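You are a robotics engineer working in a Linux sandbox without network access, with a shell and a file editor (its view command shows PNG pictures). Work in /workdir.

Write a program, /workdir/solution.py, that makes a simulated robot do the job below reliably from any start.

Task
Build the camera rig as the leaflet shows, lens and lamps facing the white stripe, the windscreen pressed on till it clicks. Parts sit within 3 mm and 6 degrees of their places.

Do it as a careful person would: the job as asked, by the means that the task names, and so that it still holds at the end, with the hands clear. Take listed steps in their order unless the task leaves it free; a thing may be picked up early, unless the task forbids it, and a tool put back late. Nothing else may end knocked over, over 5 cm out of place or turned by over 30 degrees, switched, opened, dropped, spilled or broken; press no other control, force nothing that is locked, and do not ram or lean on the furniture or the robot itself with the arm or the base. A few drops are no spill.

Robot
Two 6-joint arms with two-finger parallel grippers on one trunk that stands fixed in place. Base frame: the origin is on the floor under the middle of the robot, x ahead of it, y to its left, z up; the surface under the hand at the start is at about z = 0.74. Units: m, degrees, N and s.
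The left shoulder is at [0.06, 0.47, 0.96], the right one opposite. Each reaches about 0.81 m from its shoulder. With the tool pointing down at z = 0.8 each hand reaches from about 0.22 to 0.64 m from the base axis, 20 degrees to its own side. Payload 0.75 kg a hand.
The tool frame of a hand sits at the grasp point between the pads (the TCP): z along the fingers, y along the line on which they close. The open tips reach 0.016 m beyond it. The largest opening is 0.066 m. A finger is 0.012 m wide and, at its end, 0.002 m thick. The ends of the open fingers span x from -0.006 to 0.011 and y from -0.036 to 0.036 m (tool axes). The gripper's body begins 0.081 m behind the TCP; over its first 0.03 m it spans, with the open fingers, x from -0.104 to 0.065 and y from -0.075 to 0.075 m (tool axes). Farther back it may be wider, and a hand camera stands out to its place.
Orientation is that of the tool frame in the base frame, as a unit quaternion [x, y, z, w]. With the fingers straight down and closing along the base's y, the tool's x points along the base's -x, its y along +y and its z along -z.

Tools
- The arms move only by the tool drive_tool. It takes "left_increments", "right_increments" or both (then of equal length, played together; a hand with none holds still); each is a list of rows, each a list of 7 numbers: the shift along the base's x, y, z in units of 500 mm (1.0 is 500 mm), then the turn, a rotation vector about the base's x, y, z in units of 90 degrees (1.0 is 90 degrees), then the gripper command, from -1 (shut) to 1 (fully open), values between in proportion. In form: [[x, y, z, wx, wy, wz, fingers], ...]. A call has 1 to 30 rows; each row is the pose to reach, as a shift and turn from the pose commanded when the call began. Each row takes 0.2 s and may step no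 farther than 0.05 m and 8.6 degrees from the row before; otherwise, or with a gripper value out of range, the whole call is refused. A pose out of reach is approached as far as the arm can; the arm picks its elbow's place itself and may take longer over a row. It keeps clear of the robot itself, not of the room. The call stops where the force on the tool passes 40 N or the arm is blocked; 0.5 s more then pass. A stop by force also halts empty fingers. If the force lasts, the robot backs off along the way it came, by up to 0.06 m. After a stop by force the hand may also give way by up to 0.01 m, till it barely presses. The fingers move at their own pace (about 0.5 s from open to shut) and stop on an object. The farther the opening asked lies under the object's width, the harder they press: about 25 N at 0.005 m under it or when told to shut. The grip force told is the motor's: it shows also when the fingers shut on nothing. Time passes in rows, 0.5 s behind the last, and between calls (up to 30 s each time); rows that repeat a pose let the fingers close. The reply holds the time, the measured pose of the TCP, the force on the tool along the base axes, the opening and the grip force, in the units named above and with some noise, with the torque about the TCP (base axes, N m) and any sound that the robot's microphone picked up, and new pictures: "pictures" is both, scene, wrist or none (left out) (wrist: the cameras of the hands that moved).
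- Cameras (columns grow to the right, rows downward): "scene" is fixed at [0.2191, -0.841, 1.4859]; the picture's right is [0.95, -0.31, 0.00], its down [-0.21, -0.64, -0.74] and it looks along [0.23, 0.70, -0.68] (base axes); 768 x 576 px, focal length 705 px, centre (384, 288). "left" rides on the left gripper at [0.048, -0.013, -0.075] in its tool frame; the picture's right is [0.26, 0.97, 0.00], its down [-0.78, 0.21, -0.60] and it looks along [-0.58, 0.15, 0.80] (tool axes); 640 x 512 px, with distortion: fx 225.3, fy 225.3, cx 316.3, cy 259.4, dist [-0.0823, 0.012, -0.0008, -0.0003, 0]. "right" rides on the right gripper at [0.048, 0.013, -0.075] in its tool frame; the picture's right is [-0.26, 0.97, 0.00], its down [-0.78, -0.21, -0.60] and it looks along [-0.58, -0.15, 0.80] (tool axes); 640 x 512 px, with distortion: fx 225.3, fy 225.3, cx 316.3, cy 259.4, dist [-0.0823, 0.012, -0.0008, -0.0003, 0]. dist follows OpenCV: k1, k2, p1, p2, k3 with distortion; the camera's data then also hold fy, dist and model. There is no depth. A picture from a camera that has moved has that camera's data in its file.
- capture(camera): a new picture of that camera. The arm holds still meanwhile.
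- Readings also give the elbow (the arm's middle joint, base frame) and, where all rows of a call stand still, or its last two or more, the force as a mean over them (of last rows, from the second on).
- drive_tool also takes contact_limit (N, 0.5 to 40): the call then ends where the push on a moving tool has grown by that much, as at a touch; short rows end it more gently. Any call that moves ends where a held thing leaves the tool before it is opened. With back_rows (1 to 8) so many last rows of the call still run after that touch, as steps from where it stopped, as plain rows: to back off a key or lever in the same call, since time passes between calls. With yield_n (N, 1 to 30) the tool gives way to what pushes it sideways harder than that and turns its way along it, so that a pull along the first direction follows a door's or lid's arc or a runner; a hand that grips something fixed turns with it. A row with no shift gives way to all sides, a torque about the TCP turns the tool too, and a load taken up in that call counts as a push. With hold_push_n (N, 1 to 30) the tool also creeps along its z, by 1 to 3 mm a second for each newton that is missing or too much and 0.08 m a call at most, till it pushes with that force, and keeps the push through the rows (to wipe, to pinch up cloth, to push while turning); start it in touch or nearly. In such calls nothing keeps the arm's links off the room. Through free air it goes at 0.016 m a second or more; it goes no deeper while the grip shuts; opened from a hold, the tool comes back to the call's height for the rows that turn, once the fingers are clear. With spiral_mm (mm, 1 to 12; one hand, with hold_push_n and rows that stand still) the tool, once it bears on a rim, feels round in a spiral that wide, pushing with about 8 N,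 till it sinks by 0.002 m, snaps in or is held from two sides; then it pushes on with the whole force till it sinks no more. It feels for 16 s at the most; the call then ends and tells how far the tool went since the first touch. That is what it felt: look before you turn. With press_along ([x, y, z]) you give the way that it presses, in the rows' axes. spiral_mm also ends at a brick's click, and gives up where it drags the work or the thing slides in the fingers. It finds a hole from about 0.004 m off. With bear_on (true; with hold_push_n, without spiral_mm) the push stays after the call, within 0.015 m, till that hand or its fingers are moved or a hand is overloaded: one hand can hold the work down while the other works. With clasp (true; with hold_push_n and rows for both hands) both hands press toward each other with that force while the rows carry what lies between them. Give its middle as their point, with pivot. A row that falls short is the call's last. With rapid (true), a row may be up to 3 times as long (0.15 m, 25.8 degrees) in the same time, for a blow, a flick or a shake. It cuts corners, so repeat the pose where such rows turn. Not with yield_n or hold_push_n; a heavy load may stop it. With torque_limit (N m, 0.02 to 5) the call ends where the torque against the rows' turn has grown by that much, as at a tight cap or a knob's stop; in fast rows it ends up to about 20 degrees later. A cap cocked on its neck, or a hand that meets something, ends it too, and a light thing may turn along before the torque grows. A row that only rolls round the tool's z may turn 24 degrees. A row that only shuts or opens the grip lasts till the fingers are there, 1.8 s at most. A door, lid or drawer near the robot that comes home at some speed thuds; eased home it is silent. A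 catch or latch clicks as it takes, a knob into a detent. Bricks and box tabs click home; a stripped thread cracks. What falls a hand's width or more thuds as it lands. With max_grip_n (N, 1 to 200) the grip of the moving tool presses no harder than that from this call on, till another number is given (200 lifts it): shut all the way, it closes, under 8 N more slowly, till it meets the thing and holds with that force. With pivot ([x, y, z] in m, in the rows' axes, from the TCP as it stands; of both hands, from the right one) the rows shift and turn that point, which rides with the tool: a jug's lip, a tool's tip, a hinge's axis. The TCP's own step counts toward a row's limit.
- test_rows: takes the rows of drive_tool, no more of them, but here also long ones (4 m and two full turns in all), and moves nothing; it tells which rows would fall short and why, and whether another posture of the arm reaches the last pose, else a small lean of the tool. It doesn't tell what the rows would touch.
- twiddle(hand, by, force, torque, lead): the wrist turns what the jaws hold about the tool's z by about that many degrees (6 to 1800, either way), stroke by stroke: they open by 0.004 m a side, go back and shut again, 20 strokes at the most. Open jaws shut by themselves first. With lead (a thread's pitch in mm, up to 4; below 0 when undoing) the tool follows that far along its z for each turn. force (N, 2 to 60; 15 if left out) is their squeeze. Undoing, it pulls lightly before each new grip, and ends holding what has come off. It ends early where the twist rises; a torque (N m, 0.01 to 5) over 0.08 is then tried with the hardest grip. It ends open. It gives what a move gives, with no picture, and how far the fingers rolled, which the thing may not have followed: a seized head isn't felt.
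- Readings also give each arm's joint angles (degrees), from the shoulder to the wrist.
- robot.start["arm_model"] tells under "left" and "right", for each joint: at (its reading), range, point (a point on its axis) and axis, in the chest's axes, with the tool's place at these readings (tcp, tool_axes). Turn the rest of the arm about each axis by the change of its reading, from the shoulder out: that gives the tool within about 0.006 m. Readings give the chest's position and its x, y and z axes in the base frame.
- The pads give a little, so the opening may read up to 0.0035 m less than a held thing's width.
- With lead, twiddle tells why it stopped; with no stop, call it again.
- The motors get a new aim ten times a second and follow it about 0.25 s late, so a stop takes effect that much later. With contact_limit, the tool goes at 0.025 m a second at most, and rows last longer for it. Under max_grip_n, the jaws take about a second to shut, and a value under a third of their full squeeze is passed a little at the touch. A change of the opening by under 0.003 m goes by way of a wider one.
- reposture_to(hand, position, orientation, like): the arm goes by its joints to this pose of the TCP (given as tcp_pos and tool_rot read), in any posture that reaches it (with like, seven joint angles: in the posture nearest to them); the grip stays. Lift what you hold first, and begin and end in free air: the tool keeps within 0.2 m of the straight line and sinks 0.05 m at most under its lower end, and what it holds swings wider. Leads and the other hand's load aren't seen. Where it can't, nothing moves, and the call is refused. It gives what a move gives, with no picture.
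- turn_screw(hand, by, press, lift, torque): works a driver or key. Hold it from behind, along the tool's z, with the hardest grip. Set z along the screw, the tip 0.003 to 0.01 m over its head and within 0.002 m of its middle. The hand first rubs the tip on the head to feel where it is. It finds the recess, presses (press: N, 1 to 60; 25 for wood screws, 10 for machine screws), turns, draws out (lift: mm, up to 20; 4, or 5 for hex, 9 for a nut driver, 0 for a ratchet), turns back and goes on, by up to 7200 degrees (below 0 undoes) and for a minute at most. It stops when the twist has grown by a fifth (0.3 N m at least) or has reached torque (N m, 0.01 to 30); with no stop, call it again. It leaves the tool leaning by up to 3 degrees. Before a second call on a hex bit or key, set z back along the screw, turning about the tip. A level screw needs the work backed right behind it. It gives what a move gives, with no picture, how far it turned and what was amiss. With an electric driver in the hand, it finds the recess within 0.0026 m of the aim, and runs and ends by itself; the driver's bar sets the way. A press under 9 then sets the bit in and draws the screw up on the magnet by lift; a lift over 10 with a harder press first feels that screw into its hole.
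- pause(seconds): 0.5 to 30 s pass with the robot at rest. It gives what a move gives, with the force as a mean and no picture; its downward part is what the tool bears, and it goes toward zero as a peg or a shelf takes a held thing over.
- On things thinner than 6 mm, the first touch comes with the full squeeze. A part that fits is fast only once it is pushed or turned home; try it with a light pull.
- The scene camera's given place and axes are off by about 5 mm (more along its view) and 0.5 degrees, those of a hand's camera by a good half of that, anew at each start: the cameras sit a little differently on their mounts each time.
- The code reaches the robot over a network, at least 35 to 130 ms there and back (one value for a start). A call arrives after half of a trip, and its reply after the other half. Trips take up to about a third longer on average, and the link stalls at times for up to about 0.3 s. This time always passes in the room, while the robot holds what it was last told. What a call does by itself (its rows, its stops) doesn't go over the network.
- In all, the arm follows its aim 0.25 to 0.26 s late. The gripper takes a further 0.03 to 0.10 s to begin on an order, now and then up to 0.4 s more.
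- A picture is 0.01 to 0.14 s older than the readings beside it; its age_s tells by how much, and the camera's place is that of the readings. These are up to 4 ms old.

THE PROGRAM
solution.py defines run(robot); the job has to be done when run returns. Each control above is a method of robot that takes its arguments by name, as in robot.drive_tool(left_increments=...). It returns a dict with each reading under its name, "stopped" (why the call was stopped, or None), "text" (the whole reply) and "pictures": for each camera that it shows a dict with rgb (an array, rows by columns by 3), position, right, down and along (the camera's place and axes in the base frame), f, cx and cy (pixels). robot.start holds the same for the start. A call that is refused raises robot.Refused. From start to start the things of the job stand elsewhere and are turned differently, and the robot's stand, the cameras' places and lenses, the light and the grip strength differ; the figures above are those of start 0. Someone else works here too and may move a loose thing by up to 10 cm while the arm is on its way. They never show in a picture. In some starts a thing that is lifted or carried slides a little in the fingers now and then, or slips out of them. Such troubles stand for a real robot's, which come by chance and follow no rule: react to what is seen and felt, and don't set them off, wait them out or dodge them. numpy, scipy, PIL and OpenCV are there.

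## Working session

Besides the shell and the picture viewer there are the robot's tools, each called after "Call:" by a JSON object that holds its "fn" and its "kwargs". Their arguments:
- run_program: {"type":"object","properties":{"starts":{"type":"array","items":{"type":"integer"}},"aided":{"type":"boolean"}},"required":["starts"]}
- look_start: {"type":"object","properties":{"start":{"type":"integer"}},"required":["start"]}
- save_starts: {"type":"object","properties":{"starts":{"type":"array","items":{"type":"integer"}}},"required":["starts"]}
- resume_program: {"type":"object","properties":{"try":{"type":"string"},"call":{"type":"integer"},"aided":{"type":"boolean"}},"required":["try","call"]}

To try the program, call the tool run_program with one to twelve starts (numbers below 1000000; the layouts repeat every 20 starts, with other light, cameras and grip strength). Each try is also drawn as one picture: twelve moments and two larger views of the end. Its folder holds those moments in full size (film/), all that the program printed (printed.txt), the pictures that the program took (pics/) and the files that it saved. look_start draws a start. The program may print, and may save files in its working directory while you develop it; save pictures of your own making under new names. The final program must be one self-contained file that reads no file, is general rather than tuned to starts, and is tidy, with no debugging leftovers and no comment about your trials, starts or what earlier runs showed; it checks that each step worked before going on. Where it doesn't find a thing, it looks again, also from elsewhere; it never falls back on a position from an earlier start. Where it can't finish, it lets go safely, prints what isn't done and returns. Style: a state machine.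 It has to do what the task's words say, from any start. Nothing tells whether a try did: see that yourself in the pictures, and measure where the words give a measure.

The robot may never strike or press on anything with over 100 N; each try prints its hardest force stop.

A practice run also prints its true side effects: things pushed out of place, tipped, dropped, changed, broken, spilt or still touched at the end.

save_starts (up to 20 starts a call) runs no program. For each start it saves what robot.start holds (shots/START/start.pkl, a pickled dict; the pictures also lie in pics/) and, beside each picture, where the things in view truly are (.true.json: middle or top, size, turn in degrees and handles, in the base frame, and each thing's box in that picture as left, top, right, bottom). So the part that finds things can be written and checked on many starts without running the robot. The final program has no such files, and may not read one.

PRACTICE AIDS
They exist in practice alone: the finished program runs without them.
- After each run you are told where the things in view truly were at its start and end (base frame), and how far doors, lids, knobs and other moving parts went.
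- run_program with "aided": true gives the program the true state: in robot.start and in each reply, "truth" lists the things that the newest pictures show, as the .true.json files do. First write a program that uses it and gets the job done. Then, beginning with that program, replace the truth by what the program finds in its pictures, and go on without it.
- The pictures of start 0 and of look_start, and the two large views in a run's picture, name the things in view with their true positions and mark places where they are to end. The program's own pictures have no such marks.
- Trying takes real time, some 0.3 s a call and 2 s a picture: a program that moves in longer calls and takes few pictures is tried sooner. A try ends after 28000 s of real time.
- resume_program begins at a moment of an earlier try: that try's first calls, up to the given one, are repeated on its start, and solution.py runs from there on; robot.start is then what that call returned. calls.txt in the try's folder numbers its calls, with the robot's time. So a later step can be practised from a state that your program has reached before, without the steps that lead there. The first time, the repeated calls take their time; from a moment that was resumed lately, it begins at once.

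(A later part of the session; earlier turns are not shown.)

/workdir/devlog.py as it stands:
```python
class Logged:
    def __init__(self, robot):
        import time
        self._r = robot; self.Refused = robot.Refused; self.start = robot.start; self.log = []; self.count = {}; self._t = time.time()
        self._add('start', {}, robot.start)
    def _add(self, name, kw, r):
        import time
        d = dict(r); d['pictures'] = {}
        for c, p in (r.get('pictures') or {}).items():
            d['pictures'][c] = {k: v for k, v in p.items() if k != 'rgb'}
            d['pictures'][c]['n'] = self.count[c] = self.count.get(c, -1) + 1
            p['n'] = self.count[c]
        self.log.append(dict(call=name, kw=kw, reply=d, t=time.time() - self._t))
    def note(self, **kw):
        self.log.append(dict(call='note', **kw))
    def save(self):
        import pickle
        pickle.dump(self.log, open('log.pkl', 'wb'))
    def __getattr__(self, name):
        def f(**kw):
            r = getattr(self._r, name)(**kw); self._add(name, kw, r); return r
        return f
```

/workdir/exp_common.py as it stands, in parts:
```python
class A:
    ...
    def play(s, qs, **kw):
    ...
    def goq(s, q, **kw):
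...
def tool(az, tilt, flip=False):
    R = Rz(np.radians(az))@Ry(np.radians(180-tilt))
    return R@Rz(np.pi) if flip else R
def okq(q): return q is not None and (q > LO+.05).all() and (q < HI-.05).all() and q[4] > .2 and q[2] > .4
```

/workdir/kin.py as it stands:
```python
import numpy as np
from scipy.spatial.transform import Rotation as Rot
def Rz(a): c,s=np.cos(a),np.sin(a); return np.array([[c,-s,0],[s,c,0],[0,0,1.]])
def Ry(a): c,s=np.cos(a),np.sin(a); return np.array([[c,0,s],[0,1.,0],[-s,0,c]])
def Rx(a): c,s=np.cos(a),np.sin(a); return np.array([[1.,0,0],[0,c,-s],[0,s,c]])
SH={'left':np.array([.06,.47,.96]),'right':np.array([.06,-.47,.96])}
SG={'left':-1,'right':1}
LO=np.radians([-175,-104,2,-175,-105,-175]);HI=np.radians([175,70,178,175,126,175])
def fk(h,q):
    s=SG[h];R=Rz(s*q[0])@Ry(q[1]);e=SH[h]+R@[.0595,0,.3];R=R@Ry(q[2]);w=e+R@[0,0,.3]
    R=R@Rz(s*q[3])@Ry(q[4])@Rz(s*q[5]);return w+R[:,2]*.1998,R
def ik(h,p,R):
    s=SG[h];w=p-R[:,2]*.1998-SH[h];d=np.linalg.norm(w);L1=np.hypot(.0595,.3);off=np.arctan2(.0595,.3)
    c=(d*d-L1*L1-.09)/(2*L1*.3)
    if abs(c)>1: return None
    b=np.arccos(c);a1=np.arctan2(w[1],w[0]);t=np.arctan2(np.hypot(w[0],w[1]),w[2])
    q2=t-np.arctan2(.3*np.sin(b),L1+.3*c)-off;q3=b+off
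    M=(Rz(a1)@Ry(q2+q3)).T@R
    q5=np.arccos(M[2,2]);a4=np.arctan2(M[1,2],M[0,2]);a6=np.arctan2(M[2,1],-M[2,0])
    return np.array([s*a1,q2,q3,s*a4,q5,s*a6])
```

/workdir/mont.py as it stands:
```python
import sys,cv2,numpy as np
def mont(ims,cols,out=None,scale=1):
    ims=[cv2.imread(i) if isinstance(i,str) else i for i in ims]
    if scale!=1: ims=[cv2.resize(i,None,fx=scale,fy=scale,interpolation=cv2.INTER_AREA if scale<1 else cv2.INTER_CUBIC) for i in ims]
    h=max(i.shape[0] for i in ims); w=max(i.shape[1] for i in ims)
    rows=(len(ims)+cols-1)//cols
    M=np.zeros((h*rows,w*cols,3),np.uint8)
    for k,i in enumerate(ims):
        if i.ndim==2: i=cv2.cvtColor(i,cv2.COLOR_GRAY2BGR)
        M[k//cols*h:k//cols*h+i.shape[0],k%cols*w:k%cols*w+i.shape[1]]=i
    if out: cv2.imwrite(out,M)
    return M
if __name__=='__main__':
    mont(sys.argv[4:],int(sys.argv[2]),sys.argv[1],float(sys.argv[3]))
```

Call:
{"fn": "run_program", "kwargs": {"starts": [14], "aided": true}}

```text
start 14: the program crashed; ended at 264 s after 138 calls; force stops 0; side effects: none; picture: runs/005_start14/film.png
truly, at the start (base frame, m): rig base middle [0.456, 0.036, 0.751], turned -91.0 degrees; camera riser middle [0.252, 0.173, 0.758], turned -112.0 degrees; video camera middle [0.27, 0.013, 0.773], turned 62.0 degrees; blue battery middle [0.46, 0.35, 0.764], turned -136.0 degrees; memory drive middle [0.242, -0.123, 0.768], turned -94.0 degrees; microphone holder middle [0.351, 0.15, 0.757], turned -45.0 degrees; pencil microphone middle [0.374, 0.254, 0.772], turned -4.0 degrees; shutter remote middle [0.309, -0.384, 0.768], turned 72.0 degrees; lamp pole middle [0.355, 0.344, 0.788], turned -91.0 degrees; panel lamp middle [0.454, 0.294, 0.777], turned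 7.0 degrees; amber filter middle [0.355, 0.434, 0.781], turned -91.0 degrees; blue battery middle [0.432, 0.392, 0.764], turned 10.0 degrees; lamp pole middle [0.311, -0.137, 0.788], turned -94.0 degrees; panel lamp middle [0.423, -0.434, 0.777], turned -176.0 degrees; amber filter middle [0.305, -0.226, 0.781], turned -94.0 degrees; blue battery middle [0.529, -0.228, 0.764], turned 114.0 degrees
truly, at the end (base frame, m): rig base middle [0.456, 0.036, 0.751], turned -91.0 degrees; camera riser middle [0.252, 0.173, 0.758], turned -112.0 degrees; video camera middle [0.27, 0.013, 0.773], turned 62.0 degrees; blue battery middle [0.46, 0.35, 0.764], turned -136.0 degrees; memory drive middle [0.242, -0.123, 0.768], turned -94.0 degrees; microphone holder middle [0.351, 0.15, 0.757], turned -45.0 degrees; pencil microphone middle [0.374, 0.254, 0.772], turned -4.0 degrees; shutter remote middle [0.309, -0.384, 0.768], turned 72.0 degrees; lamp pole middle [0.355, 0.344, 0.788], turned -91.0 degrees; panel lamp middle [0.454, 0.294, 0.777], turned 7.0 degrees; amber filter middle [0.355, 0.434, 0.781], turned -91.0 degrees; blue battery middle [0.432, 0.392, 0.764], turned 10.0 degrees; lamp pole middle [0.311, -0.137, 0.788], turned -94.0 degrees; panel lamp middle [0.423, -0.434, 0.777], turned -176.0 degrees; amber filter middle [0.305, -0.226, 0.781], turned -94.0 degrees; blue battery middle [0.529, -0.228, 0.764], turned 114.0 degrees
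Traceback (most recent call last):
  File "solution.py", line 75, in run
    try: go(robot)
         ~~^^^^^^^
  File "solution.py", line 109, in go
    a.play([q0+np.radians(amp*(-.7)**k*.7)*np.array([1,-1,1,1,1,1]) for k in range(8)]+[q0])
    ~~~~~~^^^^^^^^^^^^^^^^^^^^^^^^^^^^^^^^^^^^^^^^^^^^^^^^^^^^^^^^^^^^^^^^^^^^^^^^^^^^^^^^^^
  File "solution.py", line 54, in play
    s.last = s.r.drive_tool(**{s.h+'_increments': [[float(x) for x in r] for r in rows]}, **kw)
             ~~~~~~~~~~~~~~^^^^^^^^^^^^^^^^^^^^^^^^^^^^^^^^^^^^^^^^^^^^^^^^^^^^^^^^^^^^^^^^^^^^
  File "solution.py", line 41, in f
    r = getattr(self._r, name)(**kw); self._add(name, kw, r); return r
Refused: row 2 steps farther than a row can; nothing moved
```

```bash
cd /workdir; cat > ld.py <<'E'
import pickle,glob,cv2,numpy as np
np.set_printoptions(precision=3,suppress=True,linewidth=170)
def load(run):
    run=glob.glob(f'runs/{run}*')[0] if not run.startswith('runs') else run
    L=pickle.load(open(run+'/log.pkl','rb'))
    files={c:sorted(glob.glob(f'{run}/pics/*_{c}.png')) for c in('scene','left','right')}
    for e in L:
        for c,p in e.get('reply',{}).get('pictures',{}).items():
            p['file']=files[c][p['n']] if p['n']<len(files[c]) else None
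    return L
def rgb(p): return cv2.imread(p['file'])[...,::-1].copy()
E
python3 - <<'E'
from ld import *
L=load('005')
t=0;c=0;X=[];Y=[]
for e in L:
    if 'reply' in e:
        X.append([1,e['reply']['clock']-c,len(e['reply']['pictures'])]);Y.append(e['t']-t);t=e['t'];c=e['reply']['clock']
print(np.linalg.lstsq(np.array(X)[1:],np.array(Y)[1:],rcond=None)[0],t)
fr=False
for i,e in enumerate(L):
    if 'friction' in e: fr=True;print('--')
    if 'qcmd' in e:
        r=L[i-1]['reply'];h=e['h']
        if fr or r['pictures']:print(np.degrees(e['qcmd']).round(1),(np.delete(r[h+'_joint angles'],2)-np.degrees(e['qcmd'])).round(1),r[h+'_ft_force'],r['clock'])
print(r['text']); print(r.keys())
E
```

```text
Traceback (most recent call last):
  File "<stdin>", line 6, in <module>
KeyError: 'clock'
```

```bash
cd /workdir; python3 - <<'E'
from ld import *
L=load('005')
t=0;c=0;X=[];Y=[]
for e in L:
    if 'reply' in e:
        if 'clock' not in e['reply']: print(e['call'],e['reply'].keys(),e['reply']['text'],e['t']-t);t=e['t'];continue
        X.append([1,e['reply']['clock']-c,len(e['reply']['pictures'])]);Y.append(e['t']-t);t=e['t'];c=e['reply']['clock']
print(np.linalg.lstsq(np.array(X)[1:],np.array(Y)[1:],rcond=None)[0],t)
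fr=False
for i,e in enumerate(L):
    if 'friction' in e: fr=True;print('--')
    if 'qcmd' in e:
        r=L[i-1]['reply'];h=e['h']
        if fr or r['pictures']:print(np.degrees(e['qcmd']).round(1),(np.delete(r[h+'_joint angles'],2)-np.degrees(e['qcmd'])).round(1),r[h+'_ft_force'],r['clock'])
print(r.keys())
E
```

```text
capture dict_keys(['stopped', 'text', 'taken', 'truth', 'pictures']) taken 1.5148990154266357
[0.093 0.815 1.576] 273.0727496147156
[ 52.7  39.7  75.2 -26.9  56.1  76.2] [ 0.5 -0.8  1.2 -0.7 -0.4  0.8] [0.0, -0.8, 1.5] 17.2
[ 47.   61.5  30.5  -6.6  98.1 146.7] [ 0.4  1.8 -3.  -1.1  2.6 -0.6] [-6.6, 6.2, -0.3] 22.3
[  41.1   57.    39.3    9.3   91.3 -129.4] [-0.1  3.4 -4.4  0.3  4.   0.5] [6.2, -5.6, -0.5] 33.2
[ 38.5  35.5  83.   23.5  44.7 -55.9] [-0.1 -0.1 -0.6  0.4  1.4 -0.4] [0.4, -0.8, 1.8] 39.5
[ 71.5  13.4 124.3 -36.6  44.6 108.5] [ 0.1 -0.9  0.2 -0.6  0.5  0.1] [-0.5, -0.2, 1.0] 46.0
[ 61.6  28.6  98.   -7.8  77.4 165. ] [ 0.7 -0.5 -0.1 -0.7  1.5  0.1] [-0.3, -1.0, 1.7] 52.3
[  45.2   22.7  108.4   22.4   65.4 -137.2] [-0.   0.2 -0.9 -0.3  2.1  0.4] [0.4, -0.2, 2.2] 64.7
[ 49.9   5.8 136.2  38.1  20.1 -64.1] [-1.1 -0.5 -0.1  1.9  1.7 -2.7] [-0.2, -0.3, 2.1] 71.0
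[ 75.4  35.3  82.2 -28.1  63.4  98.4] [ 0.2 -0.8  0.7 -0.7  0.1  0.2] [0.5, -0.5, 1.3] 78.1
[ 67.5  60.3  34.4  -5.6 109.7 166.8] [ 0.5  2.7 -1.7 -0.9  1.9 -0.4] [5.7, -11.5, -1.2] 84.6
[  56.    43.8   66.3   23.    81.3 -119.8] [-0.   1.3 -2.4  0.1  2.8  0.7] [0.3, -0.1, 1.4] 97.3
[ 62.2  24.  102.4  14.7  30.5 -28.9] [-0.3 -0.6  0.5  1.7  0.3 -1.7] [0.4, 0.2, 2.4] 103.8
[ 58.7  22.1 109.5 -34.4  44.2  92.9] [ 0.5 -1.   0.7 -0.7  0.2  0.6] [0.5, 0.1, 1.6] 110.1
[ 53.   40.7  75.6 -11.1  86.4 156. ] [ 0.4 -0.3  0.1 -0.9  1.1  0.1] [0.2, -0.6, 1.1] 116.4
[  38.8   36.4   83.6   19.    77.7 -138.2] [ 0.2  0.5 -1.6 -0.6  2.6  0.7] [0.9, -0.4, 1.3] 128.8
[ 40.2  17.7 117.1  33.2  29.6 -66.7] [-0.4 -0.7 -0.   1.   1.4 -1.1] [-0.1, -0.5, 1.7] 135.1
[ 45.6  10.6 124.9 -36.9  35.5  84.3] [ 0.2 -0.9  0.1 -0.3  0.5  0.3] [0.8, -0.2, 0.5] 141.6
[ 42.6  28.8  94.4 -15.2  77.6 148.7] [ 0.7  0.4 -0.8 -0.8  1.2  0.3] [1.6, -0.1, 1.7] 147.9
[ 32.   14.7 115.9 -30.3  34.1  65. ] [ 0.2 -1.2  0.9 -0.7 -0.1  0.6] [0.8, -0.9, 2.0] 154.2
[ 32.7  34.3  82.2 -18.3  81.5 138.4] [ 0.4  0.5 -1.  -0.7  1.4 -0.1] [0.4, -0.4, 2.1] 160.5
[  18.5   38.1   75.3   11.6   88.9 -154.1] [ 0.   0.5 -1.5 -0.2  2.7  0.3] [0.4, -0.2, 1.7] 172.9
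[ 13.2  18.7 109.3  32.4  46.4 -88.4] [-0.4 -0.  -0.8  0.5  2.  -0.5] [0.6, 0.1, 2.7] 179.2
[ 18.2   9.3 130.8 -34.1  20.9  58.2] [ 0.1 -0.8  0.6 -0.3 -0.2  0.1] [1.0, 0.1, 2.2] 185.9
[ 23.1  26.3 102.2 -22.5  67.5 134.8] [ 0.7 -0.5 -0.2 -0.4  1.3  0.4] [1.1, 0.3, 1.6] 192.2
[ 27.6 -12.8 147.1 -31.9  29.2  63.4] [ 0.1 -1.   0.5 -0.7 -0.1  0.9] [0.2, 0.0, 2.0] 198.5
[ 30.4   8.  121.9 -20.3  68.2 141. ] [ 0.7 -0.3 -0.5 -0.3  1.8  0.3] [1.4, -0.1, 0.8] 204.8
[  10.2   13.   114.6    8.7   76.2 -163.6] [ 0.5  0.3 -1.6 -0.6  2.5  0.8] [0.7, 0.1, 1.9] 217.2
[  -1.6   -4.1  137.8   34.3   47.9 -105.4] [-0.6 -0.3 -1.  -0.3  2.5 -0.1] [-0.2, 0.3, 1.9] 223.4
--
[38.7 18.4 89.3  3.  53.2 -7.6] [-0.4 -0.4  0.5  0.7 -0.1 -1. ] [-2.7, 2.4, 0.0] 233.6
[39.  18.6 89.6  3.3 53.4 -7.3] [-0.7 -0.4  0.2  0.9 -0.  -1.3] [0.8, 0.5, 1.0] 234.4
[39.2 18.9 89.8  3.5 53.7 -7.1] [-0.4 -0.4  0.1  0.8  0.  -1.1] [0.0, 0.1, 1.0] 235.2
[39.5 19.1 90.1  3.8 53.9 -6.8] [-0.4 -0.5  0.3  0.8 -0.2 -1.1] [0.1, 0.4, 1.2] 236.0
[39.7 19.4 90.3  4.  54.2 -6.6] [-0.4 -0.5  0.2  0.7 -0.4 -1.1] [1.3, 0.0, 1.1] 236.8
[40.  19.6 90.6  4.3 54.4 -6.3] [-0.6 -0.4  0.1  0.8 -0.3 -0.8] [-0.2, 0.4, 0.5] 237.7
[40.2 19.9 90.8  4.5 54.7 -6.1] [-0.4 -0.7  0.6  0.7 -0.6 -0.7] [0.5, 0.3, 1.0] 238.5
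[40.5 20.1 91.1  4.8 54.9 -5.8] [-0.6 -0.5  0.5  0.7 -0.2 -0.9] [-1.4, 1.2, 0.5] 239.3
[40.2 19.9 90.8  4.5 54.7 -6.1] [-0.3 -0.2  0.7  1.   0.1 -0.6] [-0.1, 1.3, 0.5] 240.1
[40.  19.6 90.6  4.3 54.4 -6.3] [-0.3  0.1  0.9  1.2  0.3 -0.6] [-1.5, 1.4, -0.4] 240.9
[39.7 19.4 90.3  4.  54.2 -6.6] [-0.1  0.3  1.1  1.   0.2 -0.5] [0.1, 1.9, -1.8] 241.7
[39.5 19.1 90.1  3.8 53.9 -6.8] [-0.1  0.6  1.1  1.1 -0.  -0.6] [0.3, -1.0, -1.0] 242.5
[39.2 18.9 89.8  3.5 53.7 -7.1] [ 0.1  0.8  1.1  0.8  0.1 -0.4] [-0.8, 0.4, -1.2] 243.3
[39.  18.6 89.6  3.3 53.4 -7.3] [-0.2  1.1  0.9  1.  -0.1 -0.7] [0.9, -1.3, -1.5] 244.2
[38.7 18.4 89.3  3.  53.2 -7.6] [-0.   1.1  1.1  1.1 -0.2 -0.6] [2.4, -1.3, -1.3] 245.0
[38.5 18.1 89.1  2.8 52.9 -7.8] [-0.2  1.1  1.1  1.3 -0.1 -0.9] [-0.2, -0.2, -2.2] 245.8
[38.2 17.9 88.8  2.5 52.7 -8.1] [-0.1  1.2  0.8  1.1  0.1 -0.7] [1.1, -0.4, -2.2] 246.7
[38.  17.6 88.6  2.3 52.4 -8.3] [-0.3  1.   1.   1.3  0.1 -1. ] [1.7, -1.3, -1.6] 247.6
[37.7 17.4 88.3  2.  52.2 -8.6] [-0.2  1.1  0.9  1.2  0.3 -0.8] [1.7, -0.8, -2.4] 248.4
[37.5 17.1 88.1  1.8 51.9 -8.8] [-0.2  1.2  0.7  1.4  0.3 -0.9] [0.7, 0.1, -1.8] 249.3
[37.2 16.9 87.8  1.5 51.7 -9.1] [-0.1  1.   1.   1.3 -0.1 -0.8] [2.0, -1.6, -1.4] 250.1
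[37.  16.6 87.6  1.3 51.4 -9.3] [-0.1  1.2  0.6  1.1  0.3 -0.8] [1.4, -1.4, -1.2] 250.9
[36.7 16.4 87.3  1.  51.2 -9.6] [-0.3  1.1  0.7  1.4  0.3 -1.2] [2.0, -1.1, -1.4] 251.7
[36.5 16.1 87.1  0.8 50.9 -9.8] [-0.4  1.3  0.8  1.6  0.2 -1.3] [1.8, -0.8, -2.1] 252.5
[36.7 16.4 87.3  1.  51.2 -9.6] [-0.6  0.9  0.6  1.2 -0.1 -1.3] [1.7, -1.3, -0.4] 253.3
[37.  16.6 87.6  1.3 51.4 -9.3] [-0.7  0.7  0.3  0.9 -0.3 -1.4] [3.8, -2.1, 0.6] 254.1
[37.2 16.9 87.8  1.5 51.7 -9.1] [-0.6  0.4  0.1  1.   0.  -1.3] [0.9, -0.6, -0.6] 254.9
[37.5 17.1 88.1  1.8 51.9 -8.8] [-0.7  0.2  0.2  1.2 -0.1 -1.5] [2.9, -1.9, 0.6] 255.8
[37.7 17.4 88.3  2.  52.2 -8.6] [-0.5 -0.1  0.3  1.  -0.2 -1.3] [1.8, -1.3, 0.8] 256.6
[38.  17.6 88.6  2.3 52.4 -8.3] [-0.5 -0.3  0.   1.1 -0.1 -1.3] [0.0, 0.0, 0.4] 257.4
[38.2 17.9 88.8  2.5 52.7 -8.1] [-0.6 -0.5  0.2  1.1 -0.2 -1.3] [-0.1, -0.4, 1.5] 258.2
[38.5 18.1 89.1  2.8 52.9 -7.8] [-0.5 -0.6  0.3  0.9 -0.2 -1.3] [-0.7, 0.3, 2.8] 259.0
--
[36.4 20.2 87.   0.7 50.8 -9.9] [-0.1 -0.5  1.   1.1  0.4 -0.9] [-3.6, 1.8, 0.8] 260.0
[38.5 18.1 89.1  2.8 52.9 -7.8] [-0.3  0.6  0.4  1.   0.4 -1. ] [0.8, -0.8, -1.8] 262.4
[40.6 16.  91.2  4.9 55.  -5.7] [-0.2  1.1  0.   0.5 -0.1 -0.9] [2.9, -3.3, -0.3] 263.4
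dict_keys(['stopped', 'text', 'clock', 'left_tcp_pos', 'left_tool_rot', 'left_ft_force', 'left_wrist_torque', 'left_width', 'left_finger_force', 'left_joint angles', 'left_elbow', 'right_tcp_pos', 'right_tool_rot', 'right_ft_force', 'right_wrist_torque', 'right_width', 'right_finger_force', 'right_joint angles', 'right_elbow', "left joints allow a turn about the tool's z of", 'chest position', 'chest axes', 'truth', 'pictures'])
```

```bash
cd /workdir; python3 - <<'E'
from ld import *
from mont import mont
L=load('005')
V=[]
for i,e in enumerate(L):
    if 'view' in e:
        p=L[i-2]['reply']['pictures']['left'];V.append(p['file'])
def g(f):
    im=cv2.imread(f); return (255*(im/220.).clip(0,1)**.6).astype(np.uint8)
print(list(enumerate([v[-12:-9] for v in V])))
mont([g(V[k]) for k in (0,2,4,8,10,13)],3,'v/a.png')
mont([g(V[k]) for k in (16,18,19,21,22,25)],3,'v/b.png')
E
```

```text
[(0, '010'), (1, '013'), (2, '019'), (3, '023'), (4, '027'), (5, '031'), (6, '038'), (7, '042'), (8, '046'), (9, '050'), (10, '057'), (11, '061'), (12, '065'), (13, '069'), (14, '075'), (15, '079'), (16, '083'), (17, '087'), (18, '090'), (19, '094'), (20, '100'), (21, '104'), (22, '107'), (23, '111'), (24, '114'), (25, '118'), (26, '124'), (27, '128')]
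```

View /workdir/v/a.png

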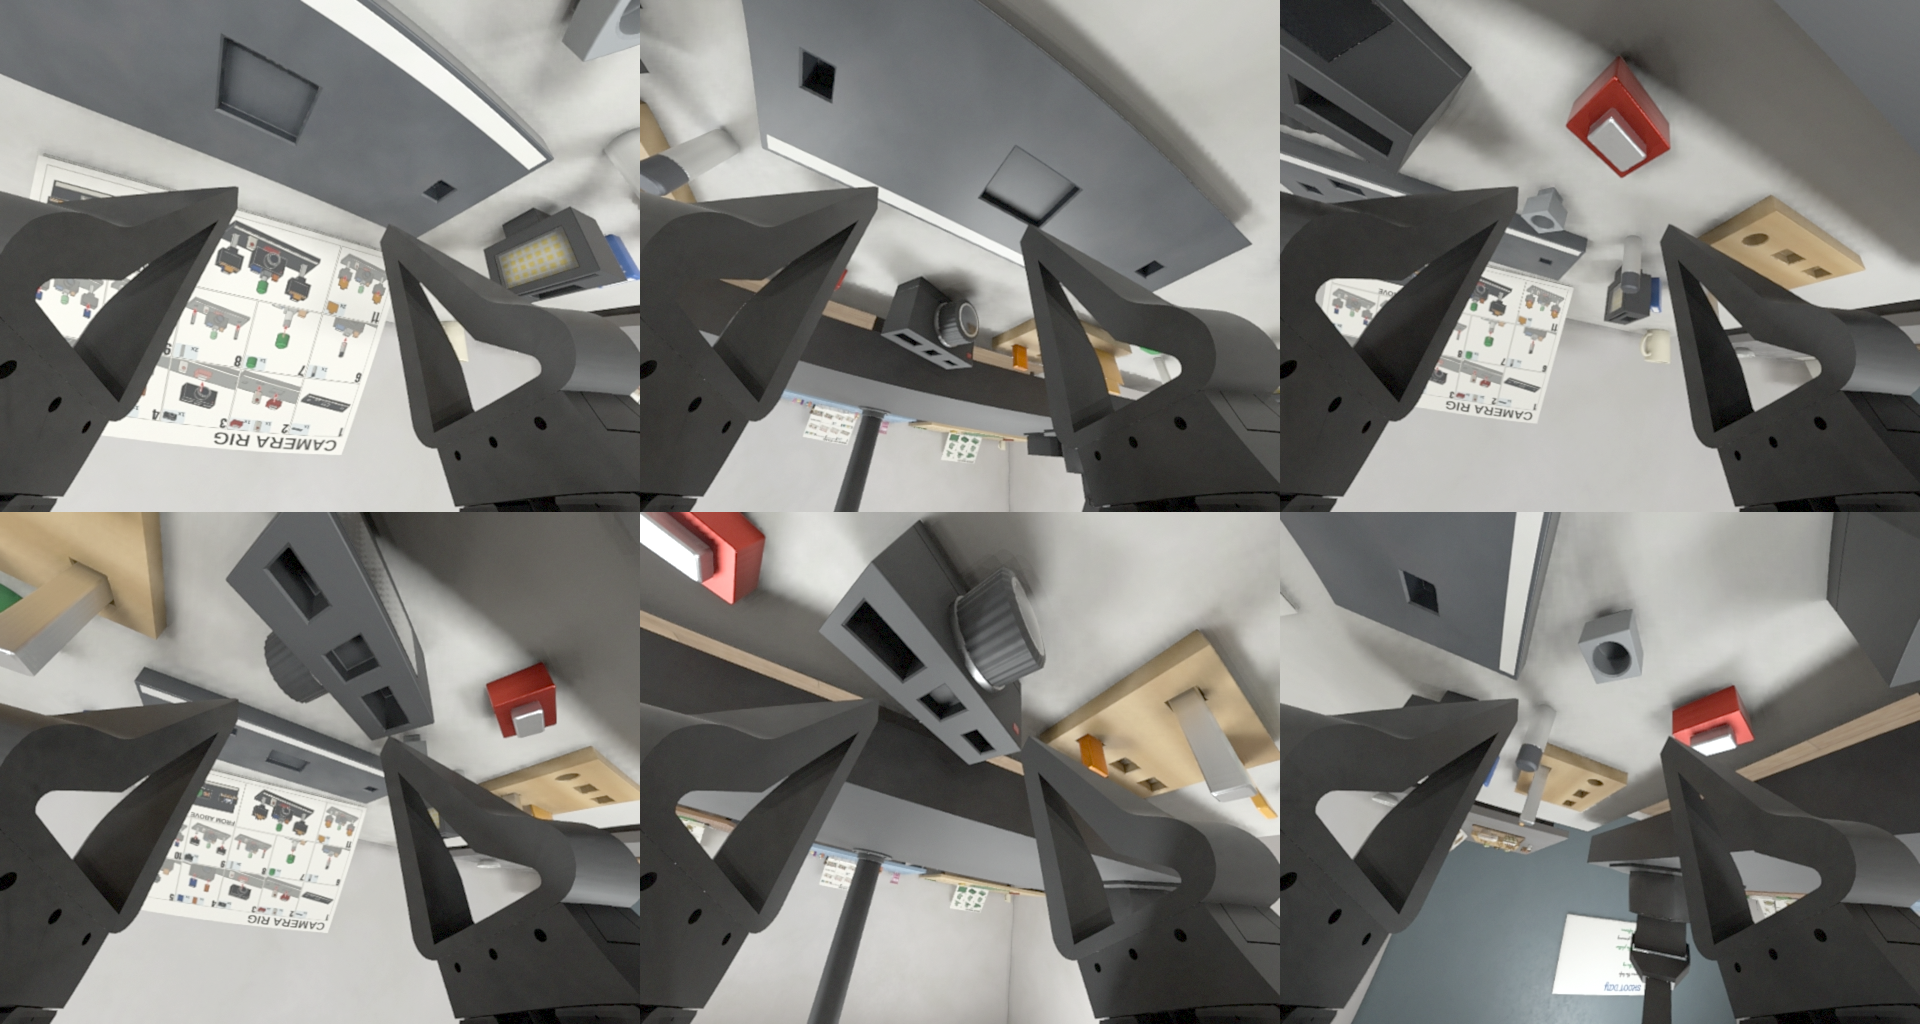

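View /workdir/v/b.png

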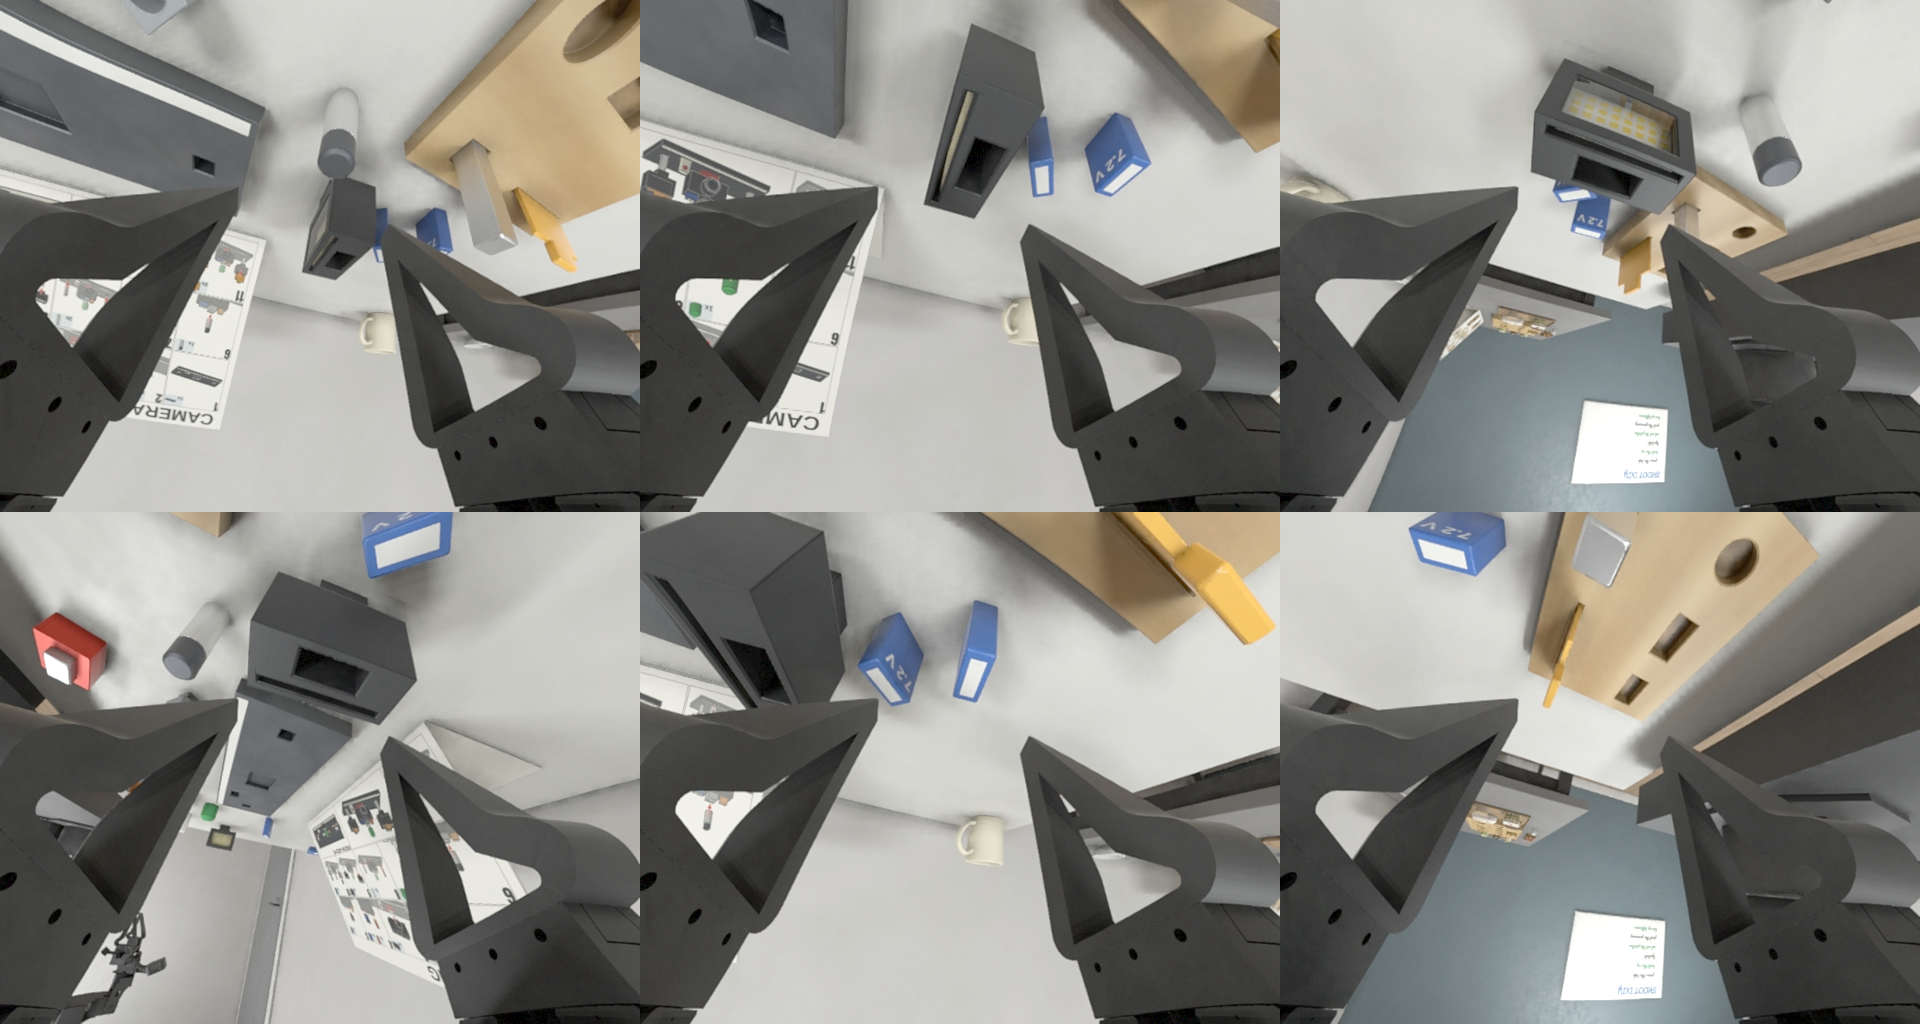

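```bash
cd /workdir
cat > exp2.py <<'E'
def run(robot):
    robot = Logged(robot)
    try: go(robot)
    finally: robot.save()
def go(robot):
    arms = {h: A(robot, h) for h in ('left', 'right')}
    for a in arms.values(): a.R = tool(0, 0)
    park = {h: ik(h, np.array([.25, -SG[h]*.55, 1.05]), tool(0, 0)) for h in arms}
    for h in arms: arms[h].goq(park[h])
    robot.capture(camera='scene')
    for h, a in arms.items():
        a.goq(ik(h, np.array([.62, -SG[h]*.5, .88]), tool(0, 10)))
        for g in (1, 0, -1):
            a.g = g
            a.play([a.q]*5, pictures='wrist'); robot.note(finger=g)
        a.g = 1
        a.goq(park[h])
    T = dict(right=[('base',.456,-.05,.79),('remote',.309,-.384,.796),('rack',.27,-.15,.83),('rack2',.29,-.22,.83),('wind',.52,-.215,.79)])
    for h, L in T.items():
        a = arms[h]
        for name, x, y, z in L:
            for az in (0, 80, 160, -100):
                for tilt in (25, 12, 0):
                    R = tool(az, tilt)
                    p = np.array([x, y, max(z+.035, .835)])+R[:, 2]*[1,1,0]*.02
                    q = ik(h, p, R)
                    if okq(q): break
                else: continue
                up = ik(h, a.p+[0, 0, .06], a.R)
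                if up is not None: a.goq(up)
                a.goq(q, pictures='wrist')
                robot.note(view=name)
        a.goq(ik(h, a.p+[0, 0, .08], a.R))
        a.goq(park[h])
E
cat kin.py devlog.py exp_common.py exp2.py > solution.py
```

```text
(no output)
```

Call:
{"fn": "run_program", "kwargs": {"starts": [14], "aided": true}}

```text
start 14: the program ran to its end; ended at 167 s after 66 calls; force stops 0; side effects: none; picture: runs/006_start14/film.png
truly, at the start (base frame, m): rig base middle [0.456, 0.036, 0.751], turned -91.0 degrees; camera riser middle [0.252, 0.173, 0.758], turned -112.0 degrees; video camera middle [0.27, 0.013, 0.773], turned 62.0 degrees; blue battery middle [0.46, 0.35, 0.764], turned -136.0 degrees; memory drive middle [0.242, -0.123, 0.768], turned -94.0 degrees; microphone holder middle [0.351, 0.15, 0.757], turned -45.0 degrees; pencil microphone middle [0.374, 0.254, 0.772], turned -4.0 degrees; shutter remote middle [0.309, -0.384, 0.768], turned 72.0 degrees; lamp pole middle [0.355, 0.344, 0.788], turned -91.0 degrees; panel lamp middle [0.454, 0.294, 0.777], turned 7.0 degrees; amber filter middle [0.355, 0.434, 0.781], turned -91.0 degrees; blue battery middle [0.432, 0.392, 0.764], turned 10.0 degrees; lamp pole middle [0.311, -0.137, 0.788], turned -94.0 degrees; panel lamp middle [0.423, -0.434, 0.777], turned -176.0 degrees; amber filter middle [0.305, -0.226, 0.781], turned -94.0 degrees; blue battery middle [0.529, -0.228, 0.764], turned 114.0 degrees
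truly, at the end (base frame, m): rig base middle [0.456, 0.036, 0.751], turned -91.0 degrees; camera riser middle [0.252, 0.173, 0.758], turned -112.0 degrees; video camera middle [0.27, 0.013, 0.773], turned 62.0 degrees; blue battery middle [0.46, 0.35, 0.764], turned -136.0 degrees; memory drive middle [0.242, -0.123, 0.768], turned -94.0 degrees; microphone holder middle [0.351, 0.15, 0.757], turned -45.0 degrees; pencil microphone middle [0.374, 0.254, 0.772], turned -4.0 degrees; shutter remote middle [0.309, -0.384, 0.768], turned 72.0 degrees; lamp pole middle [0.355, 0.344, 0.788], turned -91.0 degrees; panel lamp middle [0.454, 0.294, 0.777], turned 7.0 degrees; amber filter middle [0.355, 0.434, 0.781], turned -91.0 degrees; blue battery middle [0.432, 0.392, 0.764], turned 10.0 degrees; lamp pole middle [0.311, -0.137, 0.788], turned -94.0 degrees; panel lamp middle [0.423, -0.434, 0.777], turned -176.0 degrees; amber filter middle [0.305, -0.226, 0.781], turned -94.0 degrees; blue battery middle [0.529, -0.228, 0.764], turned 114.0 degrees
```

```bash
cd /workdir; python3 - <<'E'
from ld import *
from mont import mont
L=load('006')
V=[];F=[]
for i,e in enumerate(L):
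    if 'view' in e: V.append(L[i-2]['reply']['pictures']['right']['file'])
    if 'finger' in e:
        r=L[i-2]['reply'];h=list(r['pictures'])[0];F.append(r['pictures'][h]['file']);print(h,r[h+'_width'],r['pictures'][h]['file'])
def g(f):
    im=cv2.imread(f); return (255*(im/220.).clip(0,1)**.6).astype(np.uint8)
print(list(enumerate([v[-13:-10] for v in V])))
mont([g(V[k])[:330,60:580] for k in (4,5,6,7,8,9,10,13,14,15,16,17) if k<len(V)],4,'v/a.png',.95)
ims=[]
for f in F[:3]:
    im=g(f)[150:]
    im=cv2.resize(im,None,fx=1.5,fy=1.5,interpolation=cv2.INTER_CUBIC)
    for u in range(0,640,50): cv2.putText(im,str(u),(int(u*1.5),12),0,.4,(0,0,255));im[::6,int(u*1.5)]=(0,255,0)
    for v in range(150,512,50): cv2.putText(im,str(v),(0,int((v-150)*1.5)),0,.4,(0,0,255));im[int((v-150)*1.5),::6]=(0,255,0)
    ims.append(im)
mont(ims,2,'v/b.png')
E
```

```text
left 0.0659 runs/006_start14/pics/007_left.png
left 0.0329 runs/006_start14/pics/009_left.png
left 0.0 runs/006_start14/pics/010_left.png
right 0.0659 runs/006_start14/pics/014_right.png
right 0.0328 runs/006_start14/pics/015_right.png
right 0.0002 runs/006_start14/pics/017_right.png
[(0, '023'), (1, '025'), (2, '028'), (3, '032'), (4, '035'), (5, '038'), (6, '041'), (7, '046'), (8, '049'), (9, '052'), (10, '055'), (11, '060'), (12, '063'), (13, '065'), (14, '068'), (15, '073'), (16, '075'), (17, '078'), (18, '080'), (19, '086')]
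```

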